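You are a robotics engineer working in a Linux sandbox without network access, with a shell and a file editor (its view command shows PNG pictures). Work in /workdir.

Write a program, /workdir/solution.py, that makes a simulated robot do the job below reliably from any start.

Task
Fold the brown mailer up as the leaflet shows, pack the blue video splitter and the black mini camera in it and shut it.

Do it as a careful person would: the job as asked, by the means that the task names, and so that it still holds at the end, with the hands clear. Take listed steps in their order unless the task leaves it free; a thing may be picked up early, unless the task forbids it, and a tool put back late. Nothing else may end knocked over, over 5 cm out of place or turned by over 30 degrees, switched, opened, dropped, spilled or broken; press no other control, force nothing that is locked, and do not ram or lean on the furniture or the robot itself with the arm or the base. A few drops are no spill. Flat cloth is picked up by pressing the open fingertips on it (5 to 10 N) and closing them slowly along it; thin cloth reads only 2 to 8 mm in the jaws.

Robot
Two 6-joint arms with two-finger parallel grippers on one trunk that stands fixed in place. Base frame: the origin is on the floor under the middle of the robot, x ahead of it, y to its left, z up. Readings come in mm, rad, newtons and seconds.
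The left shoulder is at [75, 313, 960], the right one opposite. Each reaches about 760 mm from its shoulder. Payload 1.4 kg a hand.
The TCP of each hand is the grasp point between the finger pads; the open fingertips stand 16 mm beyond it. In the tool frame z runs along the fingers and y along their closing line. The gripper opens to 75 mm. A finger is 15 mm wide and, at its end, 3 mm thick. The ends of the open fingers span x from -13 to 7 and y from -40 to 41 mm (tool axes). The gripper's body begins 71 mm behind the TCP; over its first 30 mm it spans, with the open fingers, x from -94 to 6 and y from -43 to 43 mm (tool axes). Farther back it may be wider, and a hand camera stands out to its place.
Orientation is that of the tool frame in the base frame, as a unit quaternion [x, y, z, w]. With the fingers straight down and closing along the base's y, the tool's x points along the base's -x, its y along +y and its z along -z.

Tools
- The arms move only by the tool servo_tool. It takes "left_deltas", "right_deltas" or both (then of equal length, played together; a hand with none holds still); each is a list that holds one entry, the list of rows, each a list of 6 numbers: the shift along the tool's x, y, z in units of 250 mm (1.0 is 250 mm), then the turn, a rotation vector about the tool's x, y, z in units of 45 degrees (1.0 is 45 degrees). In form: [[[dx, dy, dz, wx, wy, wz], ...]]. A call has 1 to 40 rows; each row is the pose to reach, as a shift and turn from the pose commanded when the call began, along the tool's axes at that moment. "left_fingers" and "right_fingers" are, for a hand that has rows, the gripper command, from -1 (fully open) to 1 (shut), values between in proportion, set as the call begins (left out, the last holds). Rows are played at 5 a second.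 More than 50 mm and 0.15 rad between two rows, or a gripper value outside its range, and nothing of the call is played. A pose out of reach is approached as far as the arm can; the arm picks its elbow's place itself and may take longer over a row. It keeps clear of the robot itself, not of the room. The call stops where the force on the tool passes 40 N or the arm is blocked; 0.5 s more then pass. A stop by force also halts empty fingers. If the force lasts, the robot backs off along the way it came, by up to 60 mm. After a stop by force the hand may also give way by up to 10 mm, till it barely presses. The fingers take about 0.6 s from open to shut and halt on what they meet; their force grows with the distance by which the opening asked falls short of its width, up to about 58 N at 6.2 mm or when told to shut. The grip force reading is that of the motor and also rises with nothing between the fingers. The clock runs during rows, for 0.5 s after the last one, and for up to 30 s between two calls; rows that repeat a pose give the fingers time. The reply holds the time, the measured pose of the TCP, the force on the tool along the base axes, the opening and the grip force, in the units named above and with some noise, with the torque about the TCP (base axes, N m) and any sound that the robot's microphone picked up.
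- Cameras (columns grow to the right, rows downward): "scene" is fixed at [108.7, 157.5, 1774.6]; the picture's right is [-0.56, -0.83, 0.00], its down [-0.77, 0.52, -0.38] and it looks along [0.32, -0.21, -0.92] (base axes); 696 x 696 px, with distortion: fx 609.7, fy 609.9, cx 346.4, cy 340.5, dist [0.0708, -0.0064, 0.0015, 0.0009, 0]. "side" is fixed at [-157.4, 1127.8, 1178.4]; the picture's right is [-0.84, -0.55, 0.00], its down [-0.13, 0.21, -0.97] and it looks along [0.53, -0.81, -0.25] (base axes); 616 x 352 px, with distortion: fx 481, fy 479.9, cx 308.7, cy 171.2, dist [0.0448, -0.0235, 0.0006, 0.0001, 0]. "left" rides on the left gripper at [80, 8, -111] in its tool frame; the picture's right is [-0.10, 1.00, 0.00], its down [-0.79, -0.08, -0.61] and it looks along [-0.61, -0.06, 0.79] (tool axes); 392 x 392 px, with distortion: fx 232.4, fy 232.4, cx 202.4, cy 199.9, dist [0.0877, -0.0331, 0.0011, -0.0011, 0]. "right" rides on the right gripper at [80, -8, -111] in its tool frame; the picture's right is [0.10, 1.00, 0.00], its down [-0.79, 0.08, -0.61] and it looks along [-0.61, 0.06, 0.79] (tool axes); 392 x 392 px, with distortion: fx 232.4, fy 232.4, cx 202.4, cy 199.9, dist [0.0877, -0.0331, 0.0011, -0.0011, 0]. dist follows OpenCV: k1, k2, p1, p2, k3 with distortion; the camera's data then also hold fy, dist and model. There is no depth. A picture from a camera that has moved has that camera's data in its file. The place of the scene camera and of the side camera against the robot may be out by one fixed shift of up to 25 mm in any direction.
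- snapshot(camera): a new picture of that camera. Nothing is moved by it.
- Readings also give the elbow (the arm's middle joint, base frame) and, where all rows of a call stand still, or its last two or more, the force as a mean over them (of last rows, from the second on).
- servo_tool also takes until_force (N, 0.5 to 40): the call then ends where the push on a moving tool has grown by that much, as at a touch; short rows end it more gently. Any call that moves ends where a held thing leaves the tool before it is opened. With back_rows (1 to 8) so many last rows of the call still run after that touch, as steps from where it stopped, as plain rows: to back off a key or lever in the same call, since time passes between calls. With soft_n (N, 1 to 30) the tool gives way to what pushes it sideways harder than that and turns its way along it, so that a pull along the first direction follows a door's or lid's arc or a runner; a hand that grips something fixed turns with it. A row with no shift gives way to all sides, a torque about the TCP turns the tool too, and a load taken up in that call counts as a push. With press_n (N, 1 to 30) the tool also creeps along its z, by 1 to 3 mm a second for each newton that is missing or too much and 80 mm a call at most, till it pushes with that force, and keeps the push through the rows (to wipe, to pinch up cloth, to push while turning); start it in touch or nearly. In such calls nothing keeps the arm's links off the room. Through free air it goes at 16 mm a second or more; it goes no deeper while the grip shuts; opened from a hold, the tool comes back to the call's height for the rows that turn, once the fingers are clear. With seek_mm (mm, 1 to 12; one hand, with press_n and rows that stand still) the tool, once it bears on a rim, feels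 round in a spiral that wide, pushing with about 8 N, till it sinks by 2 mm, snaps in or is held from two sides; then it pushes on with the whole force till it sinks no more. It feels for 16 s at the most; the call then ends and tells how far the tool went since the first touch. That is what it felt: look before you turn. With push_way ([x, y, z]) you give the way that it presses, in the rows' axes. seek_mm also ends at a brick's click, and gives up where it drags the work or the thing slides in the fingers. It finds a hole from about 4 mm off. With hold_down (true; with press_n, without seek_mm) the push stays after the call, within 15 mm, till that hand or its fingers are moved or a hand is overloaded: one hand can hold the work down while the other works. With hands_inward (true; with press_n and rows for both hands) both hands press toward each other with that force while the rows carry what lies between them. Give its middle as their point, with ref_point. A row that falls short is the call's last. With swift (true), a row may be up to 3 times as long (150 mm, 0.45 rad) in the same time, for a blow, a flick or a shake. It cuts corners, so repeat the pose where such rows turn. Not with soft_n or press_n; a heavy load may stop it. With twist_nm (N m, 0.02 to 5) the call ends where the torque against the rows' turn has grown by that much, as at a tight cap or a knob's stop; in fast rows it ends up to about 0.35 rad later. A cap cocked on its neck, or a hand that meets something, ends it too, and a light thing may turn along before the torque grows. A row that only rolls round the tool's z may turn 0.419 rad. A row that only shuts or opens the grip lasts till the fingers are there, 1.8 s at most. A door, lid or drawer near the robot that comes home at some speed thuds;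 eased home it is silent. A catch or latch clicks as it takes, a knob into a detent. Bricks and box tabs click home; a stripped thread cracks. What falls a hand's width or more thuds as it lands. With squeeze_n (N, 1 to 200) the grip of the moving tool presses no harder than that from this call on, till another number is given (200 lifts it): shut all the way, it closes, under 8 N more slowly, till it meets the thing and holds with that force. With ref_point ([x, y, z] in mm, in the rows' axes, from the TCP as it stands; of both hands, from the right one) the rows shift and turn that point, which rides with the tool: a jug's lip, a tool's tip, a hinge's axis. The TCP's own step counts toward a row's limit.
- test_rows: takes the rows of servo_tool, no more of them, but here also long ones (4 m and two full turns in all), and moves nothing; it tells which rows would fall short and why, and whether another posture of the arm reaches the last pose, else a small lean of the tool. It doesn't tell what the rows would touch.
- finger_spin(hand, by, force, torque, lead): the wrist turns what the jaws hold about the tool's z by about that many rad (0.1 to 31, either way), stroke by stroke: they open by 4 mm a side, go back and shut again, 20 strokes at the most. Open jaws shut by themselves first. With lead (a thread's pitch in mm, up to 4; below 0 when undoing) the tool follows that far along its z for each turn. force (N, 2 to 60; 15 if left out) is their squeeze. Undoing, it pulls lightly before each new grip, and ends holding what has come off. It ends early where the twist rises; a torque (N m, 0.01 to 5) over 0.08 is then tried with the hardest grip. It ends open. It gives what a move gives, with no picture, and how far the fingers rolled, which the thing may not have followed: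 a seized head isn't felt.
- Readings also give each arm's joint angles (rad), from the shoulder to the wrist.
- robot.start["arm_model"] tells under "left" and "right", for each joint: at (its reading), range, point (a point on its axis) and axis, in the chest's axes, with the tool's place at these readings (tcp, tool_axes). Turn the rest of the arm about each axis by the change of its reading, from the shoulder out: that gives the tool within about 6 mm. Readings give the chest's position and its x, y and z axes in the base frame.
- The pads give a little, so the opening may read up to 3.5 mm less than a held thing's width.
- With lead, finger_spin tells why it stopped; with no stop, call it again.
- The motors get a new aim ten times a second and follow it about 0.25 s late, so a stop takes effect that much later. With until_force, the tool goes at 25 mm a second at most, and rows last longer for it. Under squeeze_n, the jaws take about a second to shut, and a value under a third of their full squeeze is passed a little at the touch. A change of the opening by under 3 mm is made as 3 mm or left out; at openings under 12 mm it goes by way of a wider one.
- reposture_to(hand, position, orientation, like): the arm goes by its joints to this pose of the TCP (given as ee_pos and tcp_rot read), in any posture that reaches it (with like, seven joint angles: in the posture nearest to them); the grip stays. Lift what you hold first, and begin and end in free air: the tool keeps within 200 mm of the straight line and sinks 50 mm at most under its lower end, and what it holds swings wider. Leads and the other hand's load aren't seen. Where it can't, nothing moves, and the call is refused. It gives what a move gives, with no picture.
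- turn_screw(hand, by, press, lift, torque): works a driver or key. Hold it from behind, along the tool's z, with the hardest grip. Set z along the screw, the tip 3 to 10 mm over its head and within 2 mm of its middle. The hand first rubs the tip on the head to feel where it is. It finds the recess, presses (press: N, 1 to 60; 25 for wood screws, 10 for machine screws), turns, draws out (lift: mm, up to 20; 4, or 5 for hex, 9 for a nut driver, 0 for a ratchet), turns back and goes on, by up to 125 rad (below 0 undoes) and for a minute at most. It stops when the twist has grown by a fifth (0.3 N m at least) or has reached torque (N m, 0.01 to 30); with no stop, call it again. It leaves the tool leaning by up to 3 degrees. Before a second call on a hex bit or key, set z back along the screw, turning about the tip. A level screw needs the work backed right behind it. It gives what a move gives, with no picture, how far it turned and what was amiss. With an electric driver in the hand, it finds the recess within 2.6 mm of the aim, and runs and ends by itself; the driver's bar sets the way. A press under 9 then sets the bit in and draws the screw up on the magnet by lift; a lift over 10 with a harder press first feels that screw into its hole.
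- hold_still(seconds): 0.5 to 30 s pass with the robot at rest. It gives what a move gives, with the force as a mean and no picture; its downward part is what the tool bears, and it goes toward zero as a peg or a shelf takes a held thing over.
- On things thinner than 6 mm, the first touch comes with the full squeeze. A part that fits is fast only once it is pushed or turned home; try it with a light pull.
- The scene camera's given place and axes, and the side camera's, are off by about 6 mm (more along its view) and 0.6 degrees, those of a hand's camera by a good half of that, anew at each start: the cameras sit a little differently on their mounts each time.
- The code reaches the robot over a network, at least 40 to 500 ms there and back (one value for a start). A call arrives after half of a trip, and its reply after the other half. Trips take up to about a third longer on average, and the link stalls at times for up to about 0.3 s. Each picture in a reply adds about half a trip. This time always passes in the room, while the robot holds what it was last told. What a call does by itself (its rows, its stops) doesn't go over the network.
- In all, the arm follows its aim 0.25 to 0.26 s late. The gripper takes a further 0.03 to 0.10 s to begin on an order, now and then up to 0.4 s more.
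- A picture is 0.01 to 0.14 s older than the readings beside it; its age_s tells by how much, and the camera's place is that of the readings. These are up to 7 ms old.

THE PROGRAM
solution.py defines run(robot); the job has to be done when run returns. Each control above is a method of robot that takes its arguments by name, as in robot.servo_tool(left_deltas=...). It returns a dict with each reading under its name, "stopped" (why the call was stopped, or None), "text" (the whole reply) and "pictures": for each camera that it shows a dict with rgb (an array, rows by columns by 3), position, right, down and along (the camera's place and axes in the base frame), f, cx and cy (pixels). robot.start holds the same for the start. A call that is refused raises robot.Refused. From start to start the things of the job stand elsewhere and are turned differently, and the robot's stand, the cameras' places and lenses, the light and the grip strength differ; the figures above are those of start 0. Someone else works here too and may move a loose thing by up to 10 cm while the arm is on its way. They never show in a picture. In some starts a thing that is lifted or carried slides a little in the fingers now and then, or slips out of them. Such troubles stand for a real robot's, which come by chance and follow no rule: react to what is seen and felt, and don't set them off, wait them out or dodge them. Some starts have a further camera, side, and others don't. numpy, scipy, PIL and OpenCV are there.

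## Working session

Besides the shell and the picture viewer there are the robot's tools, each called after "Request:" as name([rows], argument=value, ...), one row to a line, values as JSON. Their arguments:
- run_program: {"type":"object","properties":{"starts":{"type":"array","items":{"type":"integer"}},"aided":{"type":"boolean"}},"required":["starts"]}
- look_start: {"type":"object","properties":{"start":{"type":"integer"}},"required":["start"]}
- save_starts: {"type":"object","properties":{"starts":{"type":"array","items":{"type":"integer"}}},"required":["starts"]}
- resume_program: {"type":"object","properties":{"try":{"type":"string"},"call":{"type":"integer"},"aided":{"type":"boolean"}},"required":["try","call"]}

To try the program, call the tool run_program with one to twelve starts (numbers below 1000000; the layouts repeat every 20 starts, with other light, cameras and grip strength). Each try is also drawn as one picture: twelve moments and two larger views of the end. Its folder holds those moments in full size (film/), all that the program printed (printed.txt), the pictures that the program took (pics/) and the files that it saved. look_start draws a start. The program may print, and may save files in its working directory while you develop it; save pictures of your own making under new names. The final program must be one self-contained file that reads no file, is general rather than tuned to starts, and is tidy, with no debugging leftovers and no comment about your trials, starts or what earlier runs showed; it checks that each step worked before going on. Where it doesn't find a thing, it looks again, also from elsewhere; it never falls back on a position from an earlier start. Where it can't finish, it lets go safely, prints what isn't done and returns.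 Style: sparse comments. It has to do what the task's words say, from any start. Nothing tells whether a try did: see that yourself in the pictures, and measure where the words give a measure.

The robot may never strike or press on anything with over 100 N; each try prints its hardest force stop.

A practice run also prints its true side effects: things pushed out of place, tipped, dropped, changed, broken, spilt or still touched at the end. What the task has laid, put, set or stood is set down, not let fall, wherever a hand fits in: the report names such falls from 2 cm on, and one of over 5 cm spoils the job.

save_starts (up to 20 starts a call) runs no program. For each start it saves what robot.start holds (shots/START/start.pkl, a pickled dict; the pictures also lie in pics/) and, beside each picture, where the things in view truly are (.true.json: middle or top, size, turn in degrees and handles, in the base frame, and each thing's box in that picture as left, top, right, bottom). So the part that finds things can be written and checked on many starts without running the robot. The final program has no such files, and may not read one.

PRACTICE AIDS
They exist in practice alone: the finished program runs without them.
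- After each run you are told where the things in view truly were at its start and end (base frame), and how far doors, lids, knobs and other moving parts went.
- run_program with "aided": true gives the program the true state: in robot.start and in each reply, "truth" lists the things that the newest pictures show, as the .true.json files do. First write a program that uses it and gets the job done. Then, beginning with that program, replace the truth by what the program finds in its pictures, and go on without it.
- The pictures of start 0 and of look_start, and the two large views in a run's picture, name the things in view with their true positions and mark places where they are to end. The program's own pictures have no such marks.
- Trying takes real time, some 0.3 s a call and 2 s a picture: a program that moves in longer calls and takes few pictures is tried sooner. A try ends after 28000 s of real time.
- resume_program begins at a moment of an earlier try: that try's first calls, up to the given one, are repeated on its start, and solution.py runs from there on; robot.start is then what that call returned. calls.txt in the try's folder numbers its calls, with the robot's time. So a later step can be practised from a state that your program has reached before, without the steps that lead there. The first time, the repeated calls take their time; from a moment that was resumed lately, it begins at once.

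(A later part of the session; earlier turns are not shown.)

Request:
run_program(starts=[200,201,202,204,206,207,209,211,213,214,217,219], aided=true)

```text
start 200: the program crashed; ended at 361 s after 199 calls; force stops 1, the hardest at 40 N; side effects: post box right side is still touched; post box right inner is still touched; post box left side is still touched; post box left inner is still touched; picture: runs/032_start200/film.png
truly, at the start (base frame, mm): brown mailer middle [388.0, 78.0, 741.0], turned -107.0 degrees; blue video splitter middle [634.0, -148.0, 750.0], turned 117.0 degrees; brown mailer inside top [392.0, 77.0, 743.0], turned -107.0 degrees; black mini camera middle [640.0, 245.0, 751.0], turned -14.0 degrees; folded work shorts middle [408.0, 578.0, 764.0], turned -89.0 degrees; folded work shorts middle [402.0, 570.0, 748.0], turned -91.0 degrees; top tool cabinet drawer middle [551.0, -600.0, 872.0], slid to 0.0 (shut 0.0, open 375.0); second tool cabinet drawer middle [551.0, -600.0, 779.0], slid to 0.0 (shut 0.0, open 375.0); brown mailer left inner wall middle [449.0, 286.0, 741.0], turned to 0.0 degrees (shut 90.0, open 0.0); brown mailer right inner wall middle [326.0, -129.0, 741.0], turned to 0.0 degrees (shut 90.0, open 0.0); brown mailer left front ear middle [337.0, 230.0, 741.0], turned to -0.0 degrees (shut 90.0, open 0.0); brown mailer left wall top middle [439.0, 251.0, 741.0], turned to 0.0 degrees (shut 90.0, open 0.0); third tool cabinet drawer middle [551.0, -600.0, 685.0], slid to 0.0 (shut 0.0, open 375.0); brown mailer right wall top middle [337.0, -94.0, 741.0], turned to 0.0 degrees (shut 90.0, open 0.0); brown mailer left outer wall middle [428.0, 215.0, 741.0], turned to -0.0 degrees (shut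 90.0, open 0.0); brown mailer right outer wall middle [347.0, -58.0, 741.0], turned to -0.0 degrees (shut 90.0, open 0.0)
truly, at the end (base frame, mm): brown mailer middle [410.0, 100.0, 742.0], turned -87.0 degrees; blue video splitter middle [583.0, -165.0, 750.0], turned -155.0 degrees; brown mailer inside top [414.0, 101.0, 744.0], turned -87.0 degrees; black mini camera middle [569.0, 339.0, 751.0], turned -25.0 degrees; brown mailer right back ear middle [449.0, -3.0, 775.0], turned to 89.5 degrees (shut 90.0, open 0.0); brown mailer right inner wall middle [416.0, -2.0, 777.0], turned to 100.0 degrees (shut 90.0, open 0.0); brown mailer right outer wall middle [416.0, -8.0, 776.0], turned to 89.7 degrees (shut 90.0, open 0.0); brown mailer left wall top middle [405.0, 205.0, 811.0], turned to 82.9 degrees (shut 90.0, open 0.0); brown mailer left front ear middle [371.0, 203.0, 775.0], turned to 89.5 degrees (shut 90.0, open 0.0); brown mailer right wall top middle [416.0, -5.0, 810.0], turned to 80.3 degrees (shut 90.0, open 0.0); brown mailer left inner wall middle [405.0, 202.0, 778.0], turned to 97.4 degrees (shut 90.0, open 0.0); brown mailer left outer wall middle [405.0, 209.0, 776.0], turned to 89.7 degrees (shut 90.0, open 0.0); brown mailer right front ear middle [383.0, -7.0, 775.0], turned to 89.5 degrees (shut 90.0, open 0.0); brown mailer left back ear middle [438.0, 207.0, 776.0], turned to 89.5 degrees (shut 90.0, open 0.0); brown mailer right lid wing middle [479.0, -19.0, 868.0], turned to -1.1 degrees (shut 90.0, open 0.0); brown mailer left lid wing middle [466.0, 225.0, 868.0], turned to -1.0 degrees (shut 90.0, open 0.0)
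truly, parts that move: top tool cabinet drawer slides from 0 (shut) to 375 (open) mm: 0 at the start, 0 to 0 on the way, 0 at the end; second tool cabinet drawer slides from 0 (shut) to 375 (open) mm: 0 at the start, 0 to 0 on the way, 0 at the end; brown mailer left inner wall turns from 90 (shut) to 0 (open) degrees: 0 at the start, 0 to 112.2 on the way, 97.4 at the end; brown mailer right inner wall turns from 90 (shut) to 0 (open) degrees: 0 at the start, 0 to 100 on the way, 100 at the end; brown mailer left front ear turns from 90 (shut) to 0 (open) degrees: -0 at the start, -75.6 to 172 on the way, 89.5 at the end; brown mailer left wall top turns from 90 (shut) to 0 (open) degrees: 0 at the start, 0 to 88.5 on the way, 82.9 at the end; third tool cabinet drawer slides from 0 (shut) to 375 (open) mm: 0 at the start, 0 to 0 on the way, 0 at the end; brown mailer right wall top turns from 90 (shut) to 0 (open) degrees: 0 at the start, 0 to 98.1 on the way, 80.3 at the end
Traceback (most recent call last):
  File "solution.py", line 1517, in run
    try: job.work()
         ~~~~~~~~^^
  File "solution.py", line 1364, in work
    self.insist(what, step, *hands, tries=tries)
    ~~~~~~~~~~~^^^^^^^^^^^^^^^^^^^^^^^^^^^^^^^^^
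  File "solution.py", line 696, in insist
    if step():
       ~~~~^^
  File "solution.py", line 1502, in g
    r=f()
  File "solution.py", line 984, in side_walls
    self.insist('the right wall is not locked', lambda: self.side_wall('right'), 'right', tries=3)
    ~~~~~~~~~~~^^^^^^^^^^^^^^^^^^^^^^^^^^^^^^^^^^^^^^^^^^^^^^^^^^^^^^^^^^^^^^^^^^^^^^^^^^^^^^^^^^^
  File "solution.py", line 696, in insist
    if step():
       ~~~~^^
  File "solution.py", line 984, in <lambda>
    self.insist('the right wall is not locked', lambda: self.side_wall('right'), 'right', tries=3)
                                                        ~~~~~~~~~~~~~~^^^^^^^^^
  File "solution.py", line 962, in side_wall
    self.go({}, {h: 0}, rest=1, squeeze_n=6)
    ~~~~~~~^^^^^^^^^^^^^^^^^^^^^^^^^^^^^^^^^
  File "solution.py", line 593, in go
    return self.body.move({h: [self.world(*w) for w in way] for h, way in ways.items()}, jaws, **options)
           ~~~~~~~~~~~~~~^^^^^^^^^^^^^^^^^^^^^^^^^^^^^^^^^^^^^^^^^^^^^^^^^^^^^^^^^^^^^^^^^^^^^^^^^^^^^^^^
  File "solution.py", line 1413, in _m
    try: _move(self,ways,jaws,**k)
         ~~~~~^^^^^^^^^^^^^^^^^^^^
  File "solution.py", line 229, in move
    return self.move({h: r[min(k, len(r) - 1 - rest):len(r) - rest] for h, r in rows.items()},
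           ~~~~~~~~~^^^^^^^^^^^^^^^^^^^^^^^^^^^^^^^^^^^^^^^^^^^^^^^^^^^^^^^^^^^^^^^^^^^^^^^^^^
TypeError: _m() takes from 2 to 3 positional arguments but 6 were given

start 201: the program ran to its end; ended at 297 s after 175 calls; force stops 0; side effects: none; picture: runs/032_start201/film.png
truly, at the start (base frame, mm): brown mailer middle [391.0, 34.0, 741.0], turned -120.0 degrees; blue video splitter middle [596.0, -238.0, 750.0], turned -26.0 degrees; brown mailer inside top [394.0, 32.0, 743.0], turned -120.0 degrees; black mini camera middle [642.0, 243.0, 751.0], turned -34.0 degrees; brown mailer left front ear middle [376.0, 194.0, 741.0], turned to -0.0 degrees (shut 90.0, open 0.0); brown mailer front wall middle [310.0, 80.0, 741.0], turned to 0.0 degrees (shut 90.0, open 0.0); brown mailer left outer wall middle [461.0, 158.0, 741.0], turned to 0.0 degrees (shut 90.0, open 0.0); brown mailer left wall top middle [480.0, 190.0, 741.0], turned to -0.0 degrees (shut 90.0, open 0.0); brown mailer left inner wall middle [498.0, 222.0, 741.0], turned to -0.0 degrees (shut 90.0, open 0.0); top tool cabinet drawer middle [551.0, -700.0, 872.0], slid to 0.0 (shut 0.0, open 375.0); brown mailer left back ear middle [535.0, 103.0, 741.0], turned to 0.0 degrees (shut 90.0, open 0.0); brown mailer back wall middle [471.0, -12.0, 741.0], turned to 0.0 degrees (shut 90.0, open 0.0); brown mailer right front ear middle [246.0, -34.0, 742.0], turned to -0.0 degrees (shut 90.0, open 0.0); second tool cabinet drawer middle [551.0, -700.0, 779.0], slid to 0.0 (shut 0.0, open 375.0); folded work shorts middle [408.0, 478.0, 764.0], turned -89.0 degrees; brown mailer right outer wall middle [320.0, -90.0, 741.0], turned to -0.0 degrees (shut 90.0, open 0.0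)
truly, at the end (base frame, mm): brown mailer middle [405.0, 26.0, 741.0], turned -92.0 degrees; blue video splitter middle [596.0, -238.0, 750.0], turned -26.0 degrees; brown mailer inside top [409.0, 26.0, 743.0], turned -92.0 degrees; black mini camera middle [568.0, 266.0, 751.0], turned -25.0 degrees; folded work shorts middle [408.0, 478.0, 764.0], turned -89.0 degrees; folded work shorts middle [402.0, 469.0, 748.0], turned -91.0 degrees; brown mailer right inner wall middle [396.0, -189.0, 762.0], turned to 0.0 degrees (shut 90.0, open 0.0); top tool cabinet drawer middle [551.0, -700.0, 872.0], slid to 0.0 (shut 0.0, open 375.0); brown mailer right wall top middle [397.0, -153.0, 755.0], turned to 0.1 degrees (shut 90.0, open 0.0); brown mailer left front ear middle [372.0, 132.0, 777.0], turned to 89.7 degrees (shut 90.0, open 0.0); brown mailer left wall top middle [409.0, 131.0, 811.0], turned to 73.5 degrees (shut 90.0, open 0.0)
truly, parts that move: brown mailer left front ear turns from 90 (shut) to 0 (open) degrees: -0 at the start, -71.6 to 172 on the way, 89.7 at the end; brown mailer front wall turns from 90 (shut) to 0 (open) degrees: 0 at the start, 0 to 159.9 on the way, 83 at the end; brown mailer left outer wall turns from 90 (shut) to 0 (open) degrees: 0 at the start, -0.2 to 90.4 on the way, 89.8 at the end; brown mailer left wall top turns from 90 (shut) to 0 (open) degrees: -0 at the start, -0 to 79.4 on the way, 73.5 at the end; brown mailer left inner wall turns from 90 (shut) to 0 (open) degrees: -0 at the start, -0 to 122.1 on the way, 105.7 at the end; top tool cabinet drawer slides from 0 (shut) to 375 (open) mm: 0 at the start, 0 to 0 on the way, 0 at the end; brown mailer left back ear turns from 90 (shut) to 0 (open) degrees: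 0 at the start, 0 to 172 on the way, 90 at the end; brown mailer back wall turns from 90 (shut) to 0 (open) degrees: 0 at the start, 0 to 91.5 on the way, 82.6 at the end
Stopped at: lock the left wall. Not done: lock the side walls, pack the video splitter, pack the mini camera, fold the wings, fold the flap, tuck the wings in, shut the lid

start 202: the program ran to its end; ended at 472 s after 229 calls; force stops 5, the hardest at 44 N; side effects: none; picture: runs/032_start202/film.png
truly, at the start (base frame, mm): brown mailer middle [278.0, 111.0, 741.0], turned -84.0 degrees; blue video splitter middle [457.0, -160.0, 750.0], turned -155.0 degrees; brown mailer inside top [282.0, 111.0, 743.0], turned -84.0 degrees; black mini camera middle [500.0, 337.0, 751.0], turned -38.0 degrees; folded work shorts middle [358.0, 578.0, 764.0], turned -89.0 degrees; folded work shorts middle [352.0, 570.0, 748.0], turned -91.0 degrees; top tool cabinet drawer middle [501.0, -600.0, 872.0], slid to 0.0 (shut 0.0, open 375.0); brown mailer left inner wall middle [254.0, 326.0, 741.0], turned to 0.0 degrees (shut 90.0, open 0.0); second tool cabinet drawer middle [501.0, -600.0, 779.0], slid to 0.0 (shut 0.0, open 375.0); brown mailer left wall top middle [258.0, 289.0, 741.0], turned to 0.0 degrees (shut 90.0, open 0.0); brown mailer right inner wall middle [303.0, -105.0, 741.0], turned to 0.0 degrees (shut 90.0, open 0.0); brown mailer left outer wall middle [262.0, 252.0, 741.0], turned to -0.0 degrees (shut 90.0, open 0.0); brown mailer left front ear middle [172.0, 231.0, 741.0], turned to -0.0 degrees (shut 90.0, open 0.0); brown mailer right wall top middle [299.0, -68.0, 741.0], turned to 0.0 degrees (shut 90.0, open 0.0); third tool cabinet drawer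 middle [501.0, -600.0, 685.0], slid to 0.0 (shut 0.0, open 375.0); brown mailer left back ear middle [355.0, 251.0, 741.0], turned to 0.0 degrees (shut 90.0, open 0.0)
truly, at the end (base frame, mm): brown mailer middle [411.0, 100.0, 741.0], turned -83.0 degrees; blue video splitter middle [431.0, 80.0, 753.0], turned -81.0 degrees; brown mailer inside top [415.0, 100.0, 743.0], turned -83.0 degrees; black mini camera middle [420.0, 160.0, 754.0], turned -84.0 degrees; brown mailer left lid wing middle [458.0, 229.0, 867.0], turned to -1.5 degrees (shut 90.0, open 0.0); brown mailer left wall top middle [399.0, 204.0, 810.0], turned to 88.3 degrees (shut 90.0, open 0.0); brown mailer left back ear middle [431.0, 208.0, 774.0], turned to 89.5 degrees (shut 90.0, open 0.0); brown mailer left outer wall middle [398.0, 207.0, 776.0], turned to 89.6 degrees (shut 90.0, open 0.0); brown mailer tuck flap middle [475.0, 107.0, 955.0], turned to 0.0 degrees (shut 90.0, open 0.0); brown mailer left inner wall middle [399.0, 200.0, 776.0], turned to 91.1 degrees (shut 90.0, open 0.0); brown mailer lid middle [472.0, 107.0, 867.0], turned to -1.2 degrees (shut 90.0, open 0.0); brown mailer left front ear middle [366.0, 200.0, 775.0], turned to 89.5 degrees (shut 90.0, open 0.0); brown mailer back wall middle [470.0, 107.0, 776.0], turned to 89.5 degrees (shut 90.0, open 0.0); brown mailer front wall middle [352.0, 92.0, 775.0], turned to 89.2 degrees (shut 90.0, open 0.0); brown mailer right lid wing middle [488.0, -14.0, 867.0], turned to -1.1 degrees (shut 90.0, open 0.0); brown mailer right wall top middle [424.0, -5.0, 810.0], turned to 89.2 degrees (shut 90.0, open 0.0)
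truly, parts that move: top tool cabinet drawer slides from 0 (shut) to 375 (open) mm: 0 at the start, 0 to 0 on the way, 0 at the end; brown mailer left inner wall turns from 90 (shut) to 0 (open) degrees: 0 at the start, 0 to 111.3 on the way, 91.1 at the end; second tool cabinet drawer slides from 0 (shut) to 375 (open) mm: 0 at the start, 0 to 0 on the way, 0 at the end; brown mailer left wall top turns from 90 (shut) to 0 (open) degrees: 0 at the start, 0 to 97.2 on the way, 88.3 at the end; brown mailer right inner wall turns from 90 (shut) to 0 (open) degrees: 0 at the start, 0 to 104.7 on the way, 90.1 at the end; brown mailer left outer wall turns from 90 (shut) to 0 (open) degrees: -0 at the start, -0 to 90.4 on the way, 89.6 at the end; brown mailer left front ear turns from 90 (shut) to 0 (open) degrees: -0 at the start, -77.6 to 172 on the way, 89.5 at the end; brown mailer right wall top turns from 90 (shut) to 0 (open) degrees: 0 at the start, -0.1 to 98 on the way, 89.2 at the end
Stopped at: fold the wings. Not done: fold the wings, fold the flap, tuck the wings in, shut the lid

start 204: the program ran to its end; ended at 523 s after 304 calls; force stops 0; side effects: none; picture: runs/032_start204/film.png
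truly, at the start (base frame, mm): brown mailer middle [441.0, 12.0, 741.0], turned -61.0 degrees; blue video splitter middle [674.0, -166.0, 750.0], turned 27.0 degrees; brown mailer inside top [444.0, 14.0, 743.0], turned -61.0 degrees; black mini camera middle [668.0, 292.0, 751.0], turned 23.0 degrees; brown mailer right front ear middle [425.0, -148.0, 741.0], turned to -0.0 degrees (shut 90.0, open 0.0); folded work shorts middle [458.0, 528.0, 764.0], turned -89.0 degrees; brown mailer front wall middle [360.0, -34.0, 741.0], turned to 0.0 degrees (shut 90.0, open 0.0); folded work shorts middle [452.0, 519.0, 748.0], turned -91.0 degrees; brown mailer right outer wall middle [511.0, -113.0, 741.0], turned to -0.0 degrees (shut 90.0, open 0.0); brown mailer right wall top middle [529.0, -145.0, 741.0], turned to 0.0 degrees (shut 90.0, open 0.0); brown mailer right inner wall middle [547.0, -177.0, 741.0], turned to 0.0 degrees (shut 90.0, open 0.0); brown mailer right back ear middle [585.0, -58.0, 741.0], turned to 0.0 degrees (shut 90.0, open 0.0); brown mailer left front ear middle [296.0, 81.0, 741.0], turned to -0.0 degrees (shut 90.0, open 0.0); brown mailer back wall middle [522.0, 57.0, 741.0], turned to -0.0 degrees (shut 90.0, open 0.0); brown mailer left outer wall middle [371.0, 136.0, 741.0], turned to -0.0 degrees (shut 90.0, open 0.0); brown mailer left wall top middle [352.0, 168.0, 741.0], turned to 0.0 degrees (shut 90.0, open 0.0)
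truly, at the end (base frame, mm): brown mailer middle [290.0, 100.0, 741.0], turned -80.0 degrees; blue video splitter middle [312.0, 80.0, 753.0], turned 101.0 degrees; brown mailer inside top [294.0, 100.0, 743.0], turned -80.0 degrees; black mini camera middle [297.0, 162.0, 754.0], turned -82.0 degrees; brown mailer left lid wing middle [295.0, 212.0, 860.0], turned to 59.2 degrees (shut 90.0, open 0.0); brown mailer left wall top middle [272.0, 203.0, 810.0], turned to 87.6 degrees (shut 90.0, open 0.0); brown mailer left outer wall middle [271.0, 206.0, 776.0], turned to 89.6 degrees (shut 90.0, open 0.0); brown mailer left front ear middle [239.0, 197.0, 774.0], turned to 89.5 degrees (shut 90.0, open 0.0); brown mailer left inner wall middle [272.0, 199.0, 776.0], turned to 91.7 degrees (shut 90.0, open 0.0); brown mailer left back ear middle [304.0, 209.0, 774.0], turned to 89.5 degrees (shut 90.0, open 0.0); folded work shorts middle [458.0, 528.0, 764.0], turned -89.0 degrees; folded work shorts middle [452.0, 519.0, 748.0], turned -91.0 degrees; brown mailer tuck flap middle [292.0, 100.0, 921.0], turned to 76.4 degrees (shut 90.0, open 0.0); brown mailer lid middle [336.0, 108.0, 865.0], turned to 14.2 degrees (shut 90.0, open 0.0); brown mailer front wall middle [232.0, 89.0, 775.0], turned to 89.5 degrees (shut 90.0, open 0.0)
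truly, parts that move: brown mailer right front ear turns from 90 (shut) to 0 (open) degrees: -0 at the start, -76.6 to 172 on the way, 89.5 at the end; brown mailer front wall turns from 90 (shut) to 0 (open) degrees: 0 at the start, 0 to 161.1 on the way, 89.5 at the end; brown mailer right outer wall turns from 90 (shut) to 0 (open) degrees: -0 at the start, -0.1 to 90.4 on the way, 89.6 at the end; brown mailer right wall top turns from 90 (shut) to 0 (open) degrees: 0 at the start, 0 to 98 on the way, 87.2 at the end; brown mailer right inner wall turns from 90 (shut) to 0 (open) degrees: 0 at the start, 0 to 112 on the way, 92.2 at the end; brown mailer right back ear turns from 90 (shut) to 0 (open) degrees: 0 at the start, 0 to 172 on the way, 89.5 at the end; brown mailer left front ear turns from 90 (shut) to 0 (open) degrees: -0 at the start, -76.6 to 172 on the way, 89.5 at the end; brown mailer back wall turns from 90 (shut) to 0 (open) degrees: -0 at the start, -0 to 91.9 on the way, 89.5 at the end
Stopped at: shut the lid. Not done: shut the lid

start 206: the program ran to its end; ended at 560 s after 293 calls; force stops 1, the hardest at 40 N; side effects: none; picture: runs/032_start206/film.png
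truly, at the start (base frame, mm): brown mailer middle [325.0, 32.0, 741.0], turned -86.0 degrees; blue video splitter middle [462.0, -241.0, 750.0], turned 16.0 degrees; brown mailer inside top [329.0, 32.0, 743.0], turned -86.0 degrees; black mini camera middle [497.0, 252.0, 751.0], turned -82.0 degrees; brown mailer left outer wall middle [315.0, 174.0, 741.0], turned to -0.0 degrees (shut 90.0, open 0.0); brown mailer left back ear middle [407.0, 169.0, 741.0], turned to 0.0 degrees (shut 90.0, open 0.0); brown mailer left wall top middle [312.0, 211.0, 741.0], turned to 0.0 degrees (shut 90.0, open 0.0); brown mailer left inner wall middle [309.0, 248.0, 741.0], turned to 0.0 degrees (shut 90.0, open 0.0); brown mailer left front ear middle [224.0, 156.0, 741.0], turned to -0.0 degrees (shut 90.0, open 0.0); brown mailer left lid wing middle [500.0, 167.0, 741.0], turned to 0.0 degrees (shut 90.0, open 0.0); brown mailer back wall middle [418.0, 38.0, 741.0], turned to -0.0 degrees (shut 90.0, open 0.0); brown mailer front wall middle [232.0, 25.0, 741.0], turned to 0.0 degrees (shut 90.0, open 0.0); brown mailer lid middle [509.0, 45.0, 741.0], turned to -0.0 degrees (shut 90.0, open 0.0); brown mailer tuck flap middle [596.0, 51.0, 741.0], turned to -0.0 degrees (shut 90.0, open 0.0); brown mailer right back ear middle [426.0, -93.0, 741.0], turned to 0.0 degrees (shut 90.0, open 0.0); brown mailer right outer wall middle [335.0, -110.0, 741.0], turned to -0.0 degrees (shut 90.0, open 0.0)
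truly, at the end (base frame, mm): brown mailer middle [321.0, 49.0, 741.0], turned -97.0 degrees; blue video splitter middle [333.0, 23.0, 753.0], turned 82.0 degrees; brown mailer inside top [325.0, 49.0, 743.0], turned -97.0 degrees; black mini camera middle [345.0, 108.0, 754.0], turned -100.0 degrees; folded work shorts middle [358.0, 478.0, 764.0], turned -89.0 degrees; folded work shorts middle [352.0, 469.0, 748.0], turned -91.0 degrees; brown mailer left lid wing middle [361.0, 155.0, 861.0], turned to 59.9 degrees (shut 90.0, open 0.0); brown mailer left wall top middle [334.0, 154.0, 810.0], turned to 83.6 degrees (shut 90.0, open 0.0); brown mailer left front ear middle [301.0, 158.0, 774.0], turned to 89.5 degrees (shut 90.0, open 0.0); top tool cabinet drawer middle [501.0, -700.0, 872.0], slid to 0.0 (shut 0.0, open 375.0); brown mailer left outer wall middle [334.0, 157.0, 776.0], turned to 89.6 degrees (shut 90.0, open 0.0); brown mailer left inner wall middle [333.0, 150.0, 777.0], turned to 95.7 degrees (shut 90.0, open 0.0); brown mailer left back ear middle [367.0, 150.0, 775.0], turned to 89.5 degrees (shut 90.0, open 0.0); second tool cabinet drawer middle [501.0, -700.0, 779.0], slid to 0.0 (shut 0.0, open 375.0); brown mailer tuck flap middle [326.0, 49.0, 922.0], turned to 76.0 degrees (shut 90.0, open 0.0); brown mailer right lid wing middle [334.0, -63.0, 861.0], turned to 59.0 degrees (shut 90.0, open 0.0)
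truly, parts that move: brown mailer left outer wall turns from 90 (shut) to 0 (open) degrees: -0 at the start, -0 to 90.4 on the way, 89.6 at the end; brown mailer left back ear turns from 90 (shut) to 0 (open) degrees: 0 at the start, 0 to 172 on the way, 89.5 at the end; brown mailer left wall top turns from 90 (shut) to 0 (open) degrees: 0 at the start, -0.1 to 84.3 on the way, 83.6 at the end; brown mailer left inner wall turns from 90 (shut) to 0 (open) degrees: 0 at the start, 0 to 108.3 on the way, 95.7 at the end; brown mailer left front ear turns from 90 (shut) to 0 (open) degrees: -0 at the start, -72.3 to 172 on the way, 89.5 at the end; brown mailer left lid wing turns from 90 (shut) to 0 (open) degrees: 0 at the start, -2.2 to 104.6 on the way, 59.9 at the end; brown mailer back wall turns from 90 (shut) to 0 (open) degrees: -0 at the start, -0.1 to 91.1 on the way, 89 at the end; brown mailer front wall turns from 90 (shut) to 0 (open) degrees: 0 at the start, 0 to 160.1 on the way, 89.5 at the end
The mailer is packed and shut.

start 207: the program ran to its end; ended at 86 s after 56 calls; force stops 0; side effects: none; picture: runs/032_start207/film.png
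truly, at the start (base frame, mm): brown mailer middle [297.0, 14.0, 741.0], turned -108.0 degrees; blue video splitter middle [528.0, -193.0, 750.0], turned 146.0 degrees; brown mailer inside top [301.0, 13.0, 743.0], turned -108.0 degrees; black mini camera middle [570.0, 252.0, 751.0], turned -87.0 degrees; folded work shorts middle [358.0, 528.0, 764.0], turned -89.0 degrees; folded work shorts middle [352.0, 519.0, 748.0], turned -91.0 degrees; top tool cabinet drawer middle [501.0, -650.0, 872.0], slid to 0.0 (shut 0.0, open 375.0); brown mailer right inner wall middle [231.0, -192.0, 741.0], turned to 0.0 degrees (shut 90.0, open 0.0); second tool cabinet drawer middle [501.0, -650.0, 779.0], slid to 0.0 (shut 0.0, open 375.0); brown mailer right wall top middle [242.0, -157.0, 741.0], turned to 0.0 degrees (shut 90.0, open 0.0); brown mailer left inner wall middle [363.0, 220.0, 741.0], turned to 0.0 degrees (shut 90.0, open 0.0); brown mailer right back ear middle [344.0, -139.0, 741.0], turned to 0.0 degrees (shut 90.0, open 0.0); brown mailer right outer wall middle [254.0, -122.0, 741.0], turned to -0.0 degrees (shut 90.0, open 0.0); brown mailer left wall top middle [352.0, 185.0, 741.0], turned to 0.0 degrees (shut 90.0, open 0.0); brown mailer right lid wing middle [436.0, -159.0, 741.0], turned to 0.0 degrees (shut 90.0, open 0.0); brown mailer left front ear middle [250.0, 167.0, 741.0], turned to -0.0 degrees (shut 90.0, open 0.0)
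truly, at the end (base frame, mm): brown mailer middle [297.0, 14.0, 741.0], turned -108.0 degrees; blue video splitter middle [528.0, -193.0, 750.0], turned 146.0 degrees; brown mailer inside top [301.0, 13.0, 743.0], turned -108.0 degrees; black mini camera middle [570.0, 252.0, 751.0], turned -87.0 degrees; folded work shorts middle [358.0, 528.0, 764.0], turned -89.0 degrees; folded work shorts middle [352.0, 519.0, 748.0], turned -91.0 degrees; top tool cabinet drawer middle [501.0, -650.0, 872.0], slid to 0.0 (shut 0.0, open 375.0); brown mailer right inner wall middle [231.0, -192.0, 741.0], turned to 0.0 degrees (shut 90.0, open 0.0); brown mailer left inner wall middle [363.0, 220.0, 741.0], turned to 0.0 degrees (shut 90.0, open 0.0); brown mailer left front ear middle [250.0, 167.0, 741.0], turned to -0.0 degrees (shut 90.0, open 0.0); brown mailer right wall top middle [242.0, -157.0, 741.0], turned to 0.0 degrees (shut 90.0, open 0.0); brown mailer left wall top middle [352.0, 185.0, 741.0], turned to 0.0 degrees (shut 90.0, open 0.0); second tool cabinet drawer middle [501.0, -650.0, 779.0], slid to 0.0 (shut 0.0, open 375.0); brown mailer right outer wall middle [254.0, -122.0, 741.0], turned to -0.0 degrees (shut 90.0, open 0.0); brown mailer left outer wall middle [341.0, 150.0, 741.0], turned to -0.0 degrees (shut 90.0, open 0.0); brown mailer right back ear middle [344.0, -139.0, 741.0], turned to 0.0 degrees (shut 90.0, open 0.0)
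truly, parts that move: top tool cabinet drawer slides from 0 (shut) to 375 (open) mm: 0 at the start, 0 to 0 on the way, 0 at the end; brown mailer right inner wall turns from 90 (shut) to 0 (open) degrees: 0 at the start, 0 to 0 on the way, 0 at the end; second tool cabinet drawer slides from 0 (shut) to 375 (open) mm: 0 at the start, 0 to 0 on the way, 0 at the end; brown mailer right wall top turns from 90 (shut) to 0 (open) degrees: 0 at the start, 0 to 0 on the way, 0 at the end; brown mailer left inner wall turns from 90 (shut) to 0 (open) degrees: 0 at the start, 0 to 0 on the way, 0 at the end; brown mailer right back ear turns from 90 (shut) to 0 (open) degrees: 0 at the start, 0 to 0 on the way, 0 at the end; brown mailer right outer wall turns from 90 (shut) to 0 (open) degrees: -0 at the start, -0 to -0 on the way, -0 at the end; brown mailer left wall top turns from 90 (shut) to 0 (open) degrees: 0 at the start, 0 to 0 on the way, 0 at the end
Stopped at: move the video splitter clear. Not done: move the video splitter clear, fold the right back ear, fold the left back ear, raise the back wall, raise the front wall, fold the front ears, hold the back wall upright, lock the side walls, pack the video splitter, pack the mini camera, fold the wings, fold the flap, tuck the wings in, shut the lid

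start 209: the program ran to its end; ended at 394 s after 208 calls; force stops 1, the hardest at 40 N; side effects: none; picture: runs/032_start209/film.png
truly, at the start (base frame, mm): brown mailer middle [308.0, -63.0, 741.0], turned -76.0 degrees; blue video splitter middle [556.0, -280.0, 750.0], turned -16.0 degrees; brown mailer inside top [312.0, -62.0, 743.0], turned -76.0 degrees; black mini camera middle [437.0, 182.0, 751.0], turned 137.0 degrees; folded work shorts middle [358.0, 428.0, 764.0], turned -89.0 degrees; folded work shorts middle [352.0, 419.0, 748.0], turned -91.0 degrees; brown mailer right inner wall middle [362.0, -273.0, 741.0], turned to 0.0 degrees (shut 90.0, open 0.0); brown mailer left inner wall middle [254.0, 147.0, 741.0], turned to 0.0 degrees (shut 90.0, open 0.0); brown mailer right front ear middle [252.0, -213.0, 741.0], turned to -0.0 degrees (shut 90.0, open 0.0); brown mailer right wall top middle [353.0, -237.0, 741.0], turned to 0.0 degrees (shut 90.0, open 0.0); top tool cabinet drawer middle [501.0, -750.0, 872.0], slid to 0.0 (shut 0.0, open 375.0); brown mailer left wall top middle [263.0, 111.0, 741.0], turned to 0.0 degrees (shut 90.0, open 0.0); brown mailer right outer wall middle [344.0, -201.0, 741.0], turned to -0.0 degrees (shut 90.0, open 0.0); brown mailer left back ear middle [364.0, 87.0, 741.0], turned to 0.0 degrees (shut 90.0, open 0.0); second tool cabinet drawer middle [501.0, -750.0, 779.0], slid to 0.0 (shut 0.0, open 375.0); brown mailer left outer wall middle [273.0, 75.0, 741.0], turned to -0.0 degrees (shut 90.0, open 0.0)
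truly, at the end (base frame, mm): brown mailer middle [401.0, -10.0, 741.0], turned -89.0 degrees; blue video splitter middle [556.0, -280.0, 750.0], turned -16.0 degrees; brown mailer inside top [405.0, -10.0, 743.0], turned -89.0 degrees; black mini camera middle [517.0, 206.0, 751.0], turned 155.0 degrees; folded work shorts middle [358.0, 428.0, 764.0], turned -89.0 degrees; folded work shorts middle [352.0, 419.0, 748.0], turned -91.0 degrees; top tool cabinet drawer middle [501.0, -750.0, 872.0], slid to 0.0 (shut 0.0, open 375.0)
truly, parts that move: brown mailer right inner wall turns from 90 (shut) to 0 (open) degrees: 0 at the start, 0 to 110.6 on the way, 88.7 at the end; brown mailer left inner wall turns from 90 (shut) to 0 (open) degrees: 0 at the start, 0 to 109.4 on the way, 99.1 at the end; brown mailer right front ear turns from 90 (shut) to 0 (open) degrees: -0 at the start, -73.5 to 172 on the way, 89.5 at the end; brown mailer right wall top turns from 90 (shut) to 0 (open) degrees: 0 at the start, 0 to 98.1 on the way, 90.7 at the end; top tool cabinet drawer slides from 0 (shut) to 375 (open) mm: 0 at the start, 0 to 0 on the way, 0 at the end; brown mailer left wall top turns from 90 (shut) to 0 (open) degrees: 0 at the start, 0 to 84 on the way, 80.2 at the end; brown mailer right outer wall turns from 90 (shut) to 0 (open) degrees: -0 at the start, -0 to 90.4 on the way, 89.6 at the end; brown mailer left back ear turns from 90 (shut) to 0 (open) degrees: 0 at the start, 0 to 172 on the way, 89.5 at the end
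Stopped at: lock the right wall. Not done: lock the side walls, pack the video splitter, pack the mini camera, fold the wings, fold the flap, tuck the wings in, shut the lid

start 211: the program ran to its end; ended at 388 s after 189 calls; force stops 0; side effects: none; picture: runs/032_start211/film.png
truly, at the start (base frame, mm): brown mailer middle [290.0, -87.0, 741.0], turned -80.0 degrees; blue video splitter middle [498.0, -282.0, 750.0], turned -8.0 degrees; brown mailer inside top [294.0, -86.0, 743.0], turned -80.0 degrees; black mini camera middle [403.0, 159.0, 751.0], turned 109.0 degrees; brown mailer left outer wall middle [264.0, 53.0, 741.0], turned to -0.0 degrees (shut 90.0, open 0.0); brown mailer right outer wall middle [316.0, -227.0, 741.0], turned to -0.0 degrees (shut 90.0, open 0.0); brown mailer right wall top middle [323.0, -264.0, 741.0], turned to 0.0 degrees (shut 90.0, open 0.0); brown mailer left wall top middle [257.0, 90.0, 741.0], turned to 0.0 degrees (shut 90.0, open 0.0); brown mailer right inner wall middle [329.0, -300.0, 741.0], turned to 0.0 degrees (shut 90.0, open 0.0); brown mailer left back ear middle [356.0, 59.0, 741.0], turned to 0.0 degrees (shut 90.0, open 0.0); brown mailer left inner wall middle [251.0, 126.0, 741.0], turned to 0.0 degrees (shut 90.0, open 0.0); brown mailer right back ear middle [404.0, -199.0, 741.0], turned to 0.0 degrees (shut 90.0, open 0.0); brown mailer right front ear middle [224.0, -233.0, 741.0], turned to -0.0 degrees (shut 90.0, open 0.0); brown mailer left front ear middle [176.0, 26.0, 741.0], turned to -0.0 degrees (shut 90.0, open 0.0); brown mailer back wall middle [382.0, -70.0, 741.0], turned to -0.0 degrees (shut 90.0, open 0.0); brown mailer front wall middle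 [199.0, -104.0, 741.0], turned to 0.0 degrees (shut 90.0, open 0.0)
truly, at the end (base frame, mm): brown mailer middle [401.0, -13.0, 741.0], turned -102.0 degrees; blue video splitter middle [564.0, -250.0, 750.0], turned 25.0 degrees; brown mailer inside top [405.0, -14.0, 743.0], turned -102.0 degrees; black mini camera middle [532.0, 197.0, 751.0], turned 154.0 degrees; folded work shorts middle [358.0, 428.0, 764.0], turned -89.0 degrees; folded work shorts middle [352.0, 419.0, 748.0], turned -91.0 degrees; brown mailer right inner wall middle [358.0, -223.0, 764.0], turned to 0.1 degrees (shut 90.0, open 0.0); brown mailer right wall top middle [365.0, -188.0, 756.0], turned to 0.1 degrees (shut 90.0, open 0.0); top tool cabinet drawer middle [501.0, -750.0, 872.0], slid to 0.0 (shut 0.0, open 375.0); brown mailer right lid wing middle [451.0, -149.0, 866.0], turned to -1.2 degrees (shut 90.0, open 0.0); brown mailer right outer wall middle [372.0, -152.0, 749.0], turned to 11.8 degrees (shut 90.0, open 0.0)
truly, parts that move: brown mailer left outer wall turns from 90 (shut) to 0 (open) degrees: -0 at the start, -0 to 90.4 on the way, 89.8 at the end; brown mailer right outer wall turns from 90 (shut) to 0 (open) degrees: -0 at the start, -0 to 38 on the way, 11.8 at the end; brown mailer right wall top turns from 90 (shut) to 0 (open) degrees: 0 at the start, -0.1 to 0.1 on the way, 0.1 at the end; brown mailer left wall top turns from 90 (shut) to 0 (open) degrees: 0 at the start, 0 to 78.2 on the way, 74 at the end; brown mailer right inner wall turns from 90 (shut) to 0 (open) degrees: 0 at the start, 0 to 0.1 on the way, 0.1 at the end; brown mailer left back ear turns from 90 (shut) to 0 (open) degrees: 0 at the start, 0 to 172 on the way, 89.9 at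 the end; brown mailer left inner wall turns from 90 (shut) to 0 (open) degrees: 0 at the start, 0 to 114.7 on the way, 105.2 at the end; brown mailer right back ear turns from 90 (shut) to 0 (open) degrees: 0 at the start, 0 to 172 on the way, 85.7 at the end
Stopped at: lock the left wall. Not done: lock the side walls, pack the video splitter, pack the mini camera, fold the wings, fold the flap, tuck the wings in, shut the lid

start 213: the program ran to its end; ended at 317 s after 172 calls; force stops 0; side effects: none; picture: runs/032_start213/film.png
truly, at the start (base frame, mm): brown mailer middle [376.0, 4.0, 741.0], turned -97.0 degrees; blue video splitter middle [643.0, -294.0, 750.0], turned -82.0 degrees; brown mailer inside top [380.0, 3.0, 743.0], turned -97.0 degrees; black mini camera middle [660.0, 191.0, 751.0], turned 100.0 degrees; folded work shorts middle [408.0, 428.0, 764.0], turned -89.0 degrees; folded work shorts middle [402.0, 419.0, 748.0], turned -91.0 degrees; top tool cabinet drawer middle [551.0, -750.0, 872.0], slid to 0.0 (shut 0.0, open 375.0); brown mailer left inner wall middle [403.0, 219.0, 741.0], turned to 0.0 degrees (shut 90.0, open 0.0); second tool cabinet drawer middle [551.0, -750.0, 779.0], slid to 0.0 (shut 0.0, open 375.0); brown mailer left wall top middle [398.0, 182.0, 741.0], turned to 0.0 degrees (shut 90.0, open 0.0); brown mailer right inner wall middle [348.0, -211.0, 741.0], turned to 0.0 degrees (shut 90.0, open 0.0); brown mailer left front ear middle [301.0, 146.0, 741.0], turned to -0.0 degrees (shut 90.0, open 0.0); brown mailer left outer wall middle [394.0, 145.0, 741.0], turned to -0.0 degrees (shut 90.0, open 0.0); brown mailer right wall top middle [353.0, -175.0, 741.0], turned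 to 0.0 degrees (shut 90.0, open 0.0); third tool cabinet drawer middle [551.0, -750.0, 685.0], slid to 0.0 (shut 0.0, open 375.0); brown mailer right outer wall middle [358.0, -137.0, 741.0], turned to -0.0 degrees (shut 90.0, open 0.0)
truly, at the end (base frame, mm): brown mailer middle [408.0, -17.0, 784.0], turned -89.0 degrees; blue video splitter middle [643.0, -294.0, 750.0], turned -82.0 degrees; brown mailer inside top [412.0, -17.0, 782.0], turned -89.0 degrees; black mini camera middle [531.0, 205.0, 751.0], turned 66.0 degrees; folded work shorts middle [408.0, 428.0, 764.0], turned -89.0 degrees; folded work shorts middle [402.0, 419.0, 748.0], turned -91.0 degrees; brown mailer right inner wall middle [432.0, -229.0, 804.0], turned to 0.1 degrees (shut 90.0, open 0.0); brown mailer right wall top middle [424.0, -194.0, 797.0], turned to 0.1 degrees (shut 90.0, open 0.0); brown mailer right outer wall middle [417.0, -158.0, 790.0], turned to 15.0 degrees (shut 90.0, open 0.0); brown mailer right front ear middle [409.0, -125.0, 836.0], turned to 83.5 degrees (shut 90.0, open 0.0); brown mailer left wall top middle [446.0, 135.0, 823.0], turned to 33.4 degrees (shut 90.0, open 0.0)
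truly, parts that move: top tool cabinet drawer slides from 0 (shut) to 375 (open) mm: 0 at the start, 0 to 0 on the way, 0 at the end; brown mailer left inner wall turns from 90 (shut) to 0 (open) degrees: 0 at the start, 0 to 119.7 on the way, 68.2 at the end; second tool cabinet drawer slides from 0 (shut) to 375 (open) mm: 0 at the start, 0 to 0 on the way, 0 at the end; brown mailer left wall top turns from 90 (shut) to 0 (open) degrees: 0 at the start, 0 to 68.1 on the way, 33.4 at the end; brown mailer right inner wall turns from 90 (shut) to 0 (open) degrees: 0 at the start, 0 to 0.1 on the way, 0.1 at the end; brown mailer left front ear turns from 90 (shut) to 0 (open) degrees: -0 at the start, -57 to 172 on the way, 89.6 at the end; brown mailer left outer wall turns from 90 (shut) to 0 (open) degrees: -0 at the start, -0 to 90.4 on the way, 50.8 at the end; brown mailer right wall top turns from 90 (shut) to 0 (open) degrees: 0 at the start, -0.1 to 0.1 on the way, 0.1 at the end
Stopped at: lock the left wall. Not done: lock the side walls, pack the video splitter, pack the mini camera, fold the wings, fold the flap, tuck the wings in, shut the lid

start 214: the program ran to its end; ended at 576 s after 282 calls; force stops 2, the hardest at 46 N; side effects: none; picture: runs/032_start214/film.png
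truly, at the start (base frame, mm): brown mailer middle [342.0, 9.0, 741.0], turned -75.0 degrees; blue video splitter middle [620.0, -125.0, 750.0], turned 54.0 degrees; brown mailer inside top [345.0, 10.0, 743.0], turned -75.0 degrees; black mini camera middle [486.0, 288.0, 751.0], turned 45.0 degrees; folded work shorts middle [408.0, 578.0, 764.0], turned -89.0 degrees; folded work shorts middle [402.0, 569.0, 748.0], turned -91.0 degrees; top tool cabinet drawer middle [551.0, -600.0, 872.0], slid to 0.0 (shut 0.0, open 375.0); brown mailer right inner wall middle [397.0, -200.0, 741.0], turned to 0.0 degrees (shut 90.0, open 0.0); second tool cabinet drawer middle [551.0, -600.0, 779.0], slid to 0.0 (shut 0.0, open 375.0); brown mailer left inner wall middle [286.0, 219.0, 741.0], turned to 0.0 degrees (shut 90.0, open 0.0); brown mailer right wall top middle [388.0, -165.0, 741.0], turned to 0.0 degrees (shut 90.0, open 0.0); brown mailer right front ear middle [287.0, -141.0, 741.0], turned to -0.0 degrees (shut 90.0, open 0.0); brown mailer right outer wall middle [378.0, -128.0, 741.0], turned to -0.0 degrees (shut 90.0, open 0.0); brown mailer left wall top middle [295.0, 183.0, 741.0], turned to 0.0 degrees (shut 90.0, open 0.0); third tool cabinet drawer middle [551.0, -600.0, 685.0], slid to 0.0 (shut 0.0, open 375.0)
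truly, at the end (base frame, mm): brown mailer middle [298.0, 129.0, 741.0], turned -90.0 degrees; blue video splitter middle [325.0, 106.0, 753.0], turned 95.0 degrees; brown mailer inside top [302.0, 129.0, 743.0], turned -90.0 degrees; black mini camera middle [322.0, 192.0, 754.0], turned -2.0 degrees; brown mailer left lid wing middle [329.0, 237.0, 864.0], turned to 62.6 degrees (shut 90.0, open 0.0); brown mailer left wall top middle [299.0, 234.0, 810.0], turned to 86.7 degrees (shut 90.0, open 0.0); brown mailer left front ear middle [266.0, 234.0, 774.0], turned to 89.5 degrees (shut 90.0, open 0.0); brown mailer left outer wall middle [299.0, 237.0, 776.0], turned to 89.6 degrees (shut 90.0, open 0.0); brown mailer left inner wall middle [299.0, 230.0, 776.0], turned to 92.7 degrees (shut 90.0, open 0.0); folded work shorts middle [408.0, 578.0, 764.0], turned -89.0 degrees; folded work shorts middle [402.0, 569.0, 748.0], turned -91.0 degrees; brown mailer left back ear middle [332.0, 234.0, 775.0], turned to 89.5 degrees (shut 90.0, open 0.0); brown mailer tuck flap middle [312.0, 129.0, 924.0], turned to 80.2 degrees (shut 90.0, open 0.0); brown mailer lid middle [350.0, 128.0, 866.0], turned to 8.2 degrees (shut 90.0, open 0.0); top tool cabinet drawer middle [551.0, -600.0, 872.0], slid to 0.0 (shut 0.0, open 375.0); brown mailer front wall middle [239.0, 129.0, 775.0], turned to 89.5 degrees (shut 90.0, open 0.0)
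truly, parts that move: top tool cabinet drawer slides from 0 (shut) to 375 (open) mm: 0 at the start, 0 to 0 on the way, 0 at the end; brown mailer right inner wall turns from 90 (shut) to 0 (open) degrees: 0 at the start, 0 to 107.7 on the way, 88.3 at the end; second tool cabinet drawer slides from 0 (shut) to 375 (open) mm: 0 at the start, 0 to 0 on the way, 0 at the end; brown mailer left inner wall turns from 90 (shut) to 0 (open) degrees: 0 at the start, 0 to 112.2 on the way, 92.7 at the end; brown mailer right wall top turns from 90 (shut) to 0 (open) degrees: 0 at the start, 0 to 98.1 on the way, 91.1 at the end; brown mailer right front ear turns from 90 (shut) to 0 (open) degrees: -0 at the start, -76.5 to 172 on the way, 89.5 at the end; brown mailer right outer wall turns from 90 (shut) to 0 (open) degrees: -0 at the start, -0 to 90.4 on the way, 89.6 at the end; brown mailer left wall top turns from 90 (shut) to 0 (open) degrees: 0 at the start, 0 to 93.3 on the way, 86.7 at the end
Stopped at: shut the lid. Not done: shut the lid

start 217: the program ran to its end; ended at 445 s after 255 calls; force stops 0; side effects: none; picture: runs/032_start217/film.png
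truly, at the start (base frame, mm): brown mailer middle [376.0, 7.0, 741.0], turned -82.0 degrees; blue video splitter middle [632.0, -157.0, 750.0], turned -105.0 degrees; brown mailer inside top [380.0, 7.0, 743.0], turned -82.0 degrees; black mini camera middle [455.0, 233.0, 751.0], turned 6.0 degrees; brown mailer right front ear middle [304.0, -136.0, 741.0], turned to -0.0 degrees (shut 90.0, open 0.0); brown mailer right outer wall middle [396.0, -134.0, 741.0], turned to -0.0 degrees (shut 90.0, open 0.0); brown mailer left front ear middle [267.0, 124.0, 741.0], turned to -0.0 degrees (shut 90.0, open 0.0); brown mailer right wall top middle [401.0, -171.0, 741.0], turned to 0.0 degrees (shut 90.0, open 0.0); brown mailer left outer wall middle [356.0, 148.0, 741.0], turned to -0.0 degrees (shut 90.0, open 0.0); brown mailer left wall top middle [351.0, 185.0, 741.0], turned to 0.0 degrees (shut 90.0, open 0.0); brown mailer front wall middle [284.0, -6.0, 741.0], turned to 0.0 degrees (shut 90.0, open 0.0); brown mailer left inner wall middle [346.0, 221.0, 741.0], turned to 0.0 degrees (shut 90.0, open 0.0); brown mailer right inner wall middle [407.0, -208.0, 741.0], turned to 0.0 degrees (shut 90.0, open 0.0); brown mailer left back ear middle [449.0, 150.0, 741.0], turned to 0.0 degrees (shut 90.0, open 0.0); brown mailer right back ear middle [485.0, -110.0, 741.0], turned to 0.0 degrees (shut 90.0, open 0.0); brown mailer back wall middle [468.0, 20.0, 741.0], turned to -0.0 degrees (shut 90.0, open 0.0)
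truly, at the end (base frame, mm): brown mailer middle [407.0, 61.0, 741.0], turned -91.0 degrees; blue video splitter middle [423.0, 40.0, 753.0], turned 92.0 degrees; brown mailer inside top [411.0, 60.0, 743.0], turned -91.0 degrees; black mini camera middle [520.0, 276.0, 751.0], turned 65.0 degrees; folded work shorts middle [408.0, 528.0, 764.0], turned -89.0 degrees; folded work shorts middle [402.0, 519.0, 748.0], turned -91.0 degrees; brown mailer left wall top middle [408.0, 166.0, 810.0], turned to 86.6 degrees (shut 90.0, open 0.0); brown mailer left lid wing middle [470.0, 182.0, 867.0], turned to -1.0 degrees (shut 90.0, open 0.0); brown mailer left front ear middle [375.0, 166.0, 775.0], turned to 89.5 degrees (shut 90.0, open 0.0); top tool cabinet drawer middle [551.0, -650.0, 872.0], slid to 0.0 (shut 0.0, open 375.0); brown mailer left outer wall middle [408.0, 169.0, 776.0], turned to 89.6 degrees (shut 90.0, open 0.0); brown mailer left inner wall middle [408.0, 162.0, 776.0], turned to 92.8 degrees (shut 90.0, open 0.0)
truly, parts that move: brown mailer right front ear turns from 90 (shut) to 0 (open) degrees: -0 at the start, -73.5 to 172 on the way, 89.5 at the end; brown mailer right outer wall turns from 90 (shut) to 0 (open) degrees: -0 at the start, -0.1 to 90.4 on the way, 89.6 at the end; brown mailer left front ear turns from 90 (shut) to 0 (open) degrees: -0 at the start, -73.5 to 172 on the way, 89.5 at the end; brown mailer right wall top turns from 90 (shut) to 0 (open) degrees: 0 at the start, -0.1 to 98 on the way, 88.5 at the end; brown mailer left outer wall turns from 90 (shut) to 0 (open) degrees: -0 at the start, -0.1 to 90.4 on the way, 89.6 at the end; brown mailer left wall top turns from 90 (shut) to 0 (open) degrees: 0 at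 the start, 0 to 88.7 on the way, 86.6 at the end; brown mailer front wall turns from 90 (shut) to 0 (open) degrees: 0 at the start, 0 to 160.4 on the way, 89 at the end; brown mailer left inner wall turns from 90 (shut) to 0 (open) degrees: 0 at the start, 0 to 111.5 on the way, 92.8 at the end
Stopped at: pack the mini camera. Not done: pack the mini camera, fold the wings, fold the flap, tuck the wings in, shut the lid

start 219: the program ran to its end; ended at 485 s after 275 calls; force stops 0; side effects: none; picture: runs/032_start219/film.png
truly, at the start (base frame, mm): brown mailer middle [388.0, 49.0, 741.0], turned -106.0 degrees; blue video splitter middle [599.0, -200.0, 750.0], turned 143.0 degrees; brown mailer inside top [392.0, 48.0, 743.0], turned -106.0 degrees; black mini camera middle [556.0, 269.0, 751.0], turned 23.0 degrees; folded work shorts middle [408.0, 528.0, 764.0], turned -89.0 degrees; folded work shorts middle [402.0, 519.0, 748.0], turned -91.0 degrees; top tool cabinet drawer middle [551.0, -650.0, 872.0], slid to 0.0 (shut 0.0, open 375.0); brown mailer right inner wall middle [329.0, -159.0, 741.0], turned to 0.0 degrees (shut 90.0, open 0.0); second tool cabinet drawer middle [551.0, -650.0, 779.0], slid to 0.0 (shut 0.0, open 375.0); brown mailer right wall top middle [339.0, -124.0, 741.0], turned to 0.0 degrees (shut 90.0, open 0.0); brown mailer left front ear middle [336.0, 201.0, 741.0], turned to -0.0 degrees (shut 90.0, open 0.0); brown mailer left inner wall middle [447.0, 258.0, 741.0], turned to 0.0 degrees (shut 90.0, open 0.0); brown mailer right outer wall middle [349.0, -88.0, 741.0], turned to -0.0 degrees (shut 90.0, open 0.0); brown mailer left wall top middle [437.0, 222.0, 741.0], turned to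 0.0 degrees (shut 90.0, open 0.0); brown mailer right back ear middle [440.0, -102.0, 741.0], turned to 0.0 degrees (shut 90.0, open 0.0); third tool cabinet drawer middle [551.0, -650.0, 685.0], slid to 0.0 (shut 0.0, open 375.0)
truly, at the end (base frame, mm): brown mailer middle [322.0, 84.0, 741.0], turned -86.0 degrees; blue video splitter middle [340.0, 62.0, 753.0], turned -84.0 degrees; brown mailer inside top [326.0, 85.0, 743.0], turned -86.0 degrees; black mini camera middle [335.0, 140.0, 754.0], turned -177.0 degrees; folded work shorts middle [408.0, 528.0, 764.0], turned -89.0 degrees; folded work shorts middle [402.0, 519.0, 748.0], turned -91.0 degrees; brown mailer left lid wing middle [341.0, 196.0, 861.0], turned to 59.0 degrees (shut 90.0, open 0.0); brown mailer left wall top middle [314.0, 189.0, 810.0], turned to 85.5 degrees (shut 90.0, open 0.0); brown mailer left front ear middle [282.0, 187.0, 774.0], turned to 89.5 degrees (shut 90.0, open 0.0); brown mailer left outer wall middle [314.0, 192.0, 776.0], turned to 89.6 degrees (shut 90.0, open 0.0); brown mailer left inner wall middle [315.0, 185.0, 777.0], turned to 93.8 degrees (shut 90.0, open 0.0); brown mailer left back ear middle [348.0, 191.0, 775.0], turned to 89.5 degrees (shut 90.0, open 0.0); top tool cabinet drawer middle [551.0, -650.0, 872.0], slid to 0.0 (shut 0.0, open 375.0); brown mailer tuck flap middle [327.0, 85.0, 922.0], turned to 76.9 degrees (shut 90.0, open 0.0); brown mailer lid middle [370.0, 88.0, 866.0], turned to 13.2 degrees (shut 90.0, open 0.0)
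truly, parts that move: top tool cabinet drawer slides from 0 (shut) to 375 (open) mm: 0 at the start, 0 to 0 on the way, 0 at the end; brown mailer right inner wall turns from 90 (shut) to 0 (open) degrees: 0 at the start, 0 to 110.8 on the way, 90.9 at the end; second tool cabinet drawer slides from 0 (shut) to 375 (open) mm: 0 at the start, 0 to 0 on the way, 0 at the end; brown mailer right wall top turns from 90 (shut) to 0 (open) degrees: 0 at the start, -0.1 to 98.1 on the way, 88.5 at the end; brown mailer left front ear turns from 90 (shut) to 0 (open) degrees: -0 at the start, -71.3 to 172 on the way, 89.5 at the end; brown mailer left inner wall turns from 90 (shut) to 0 (open) degrees: 0 at the start, 0 to 110.9 on the way, 93.8 at the end; brown mailer right outer wall turns from 90 (shut) to 0 (open) degrees: -0 at the start, -0.1 to 90.4 on the way, 89.6 at the end; brown mailer left wall top turns from 90 (shut) to 0 (open) degrees: 0 at the start, 0 to 85.9 on the way, 85.5 at the end
The mailer is packed and shut.
```

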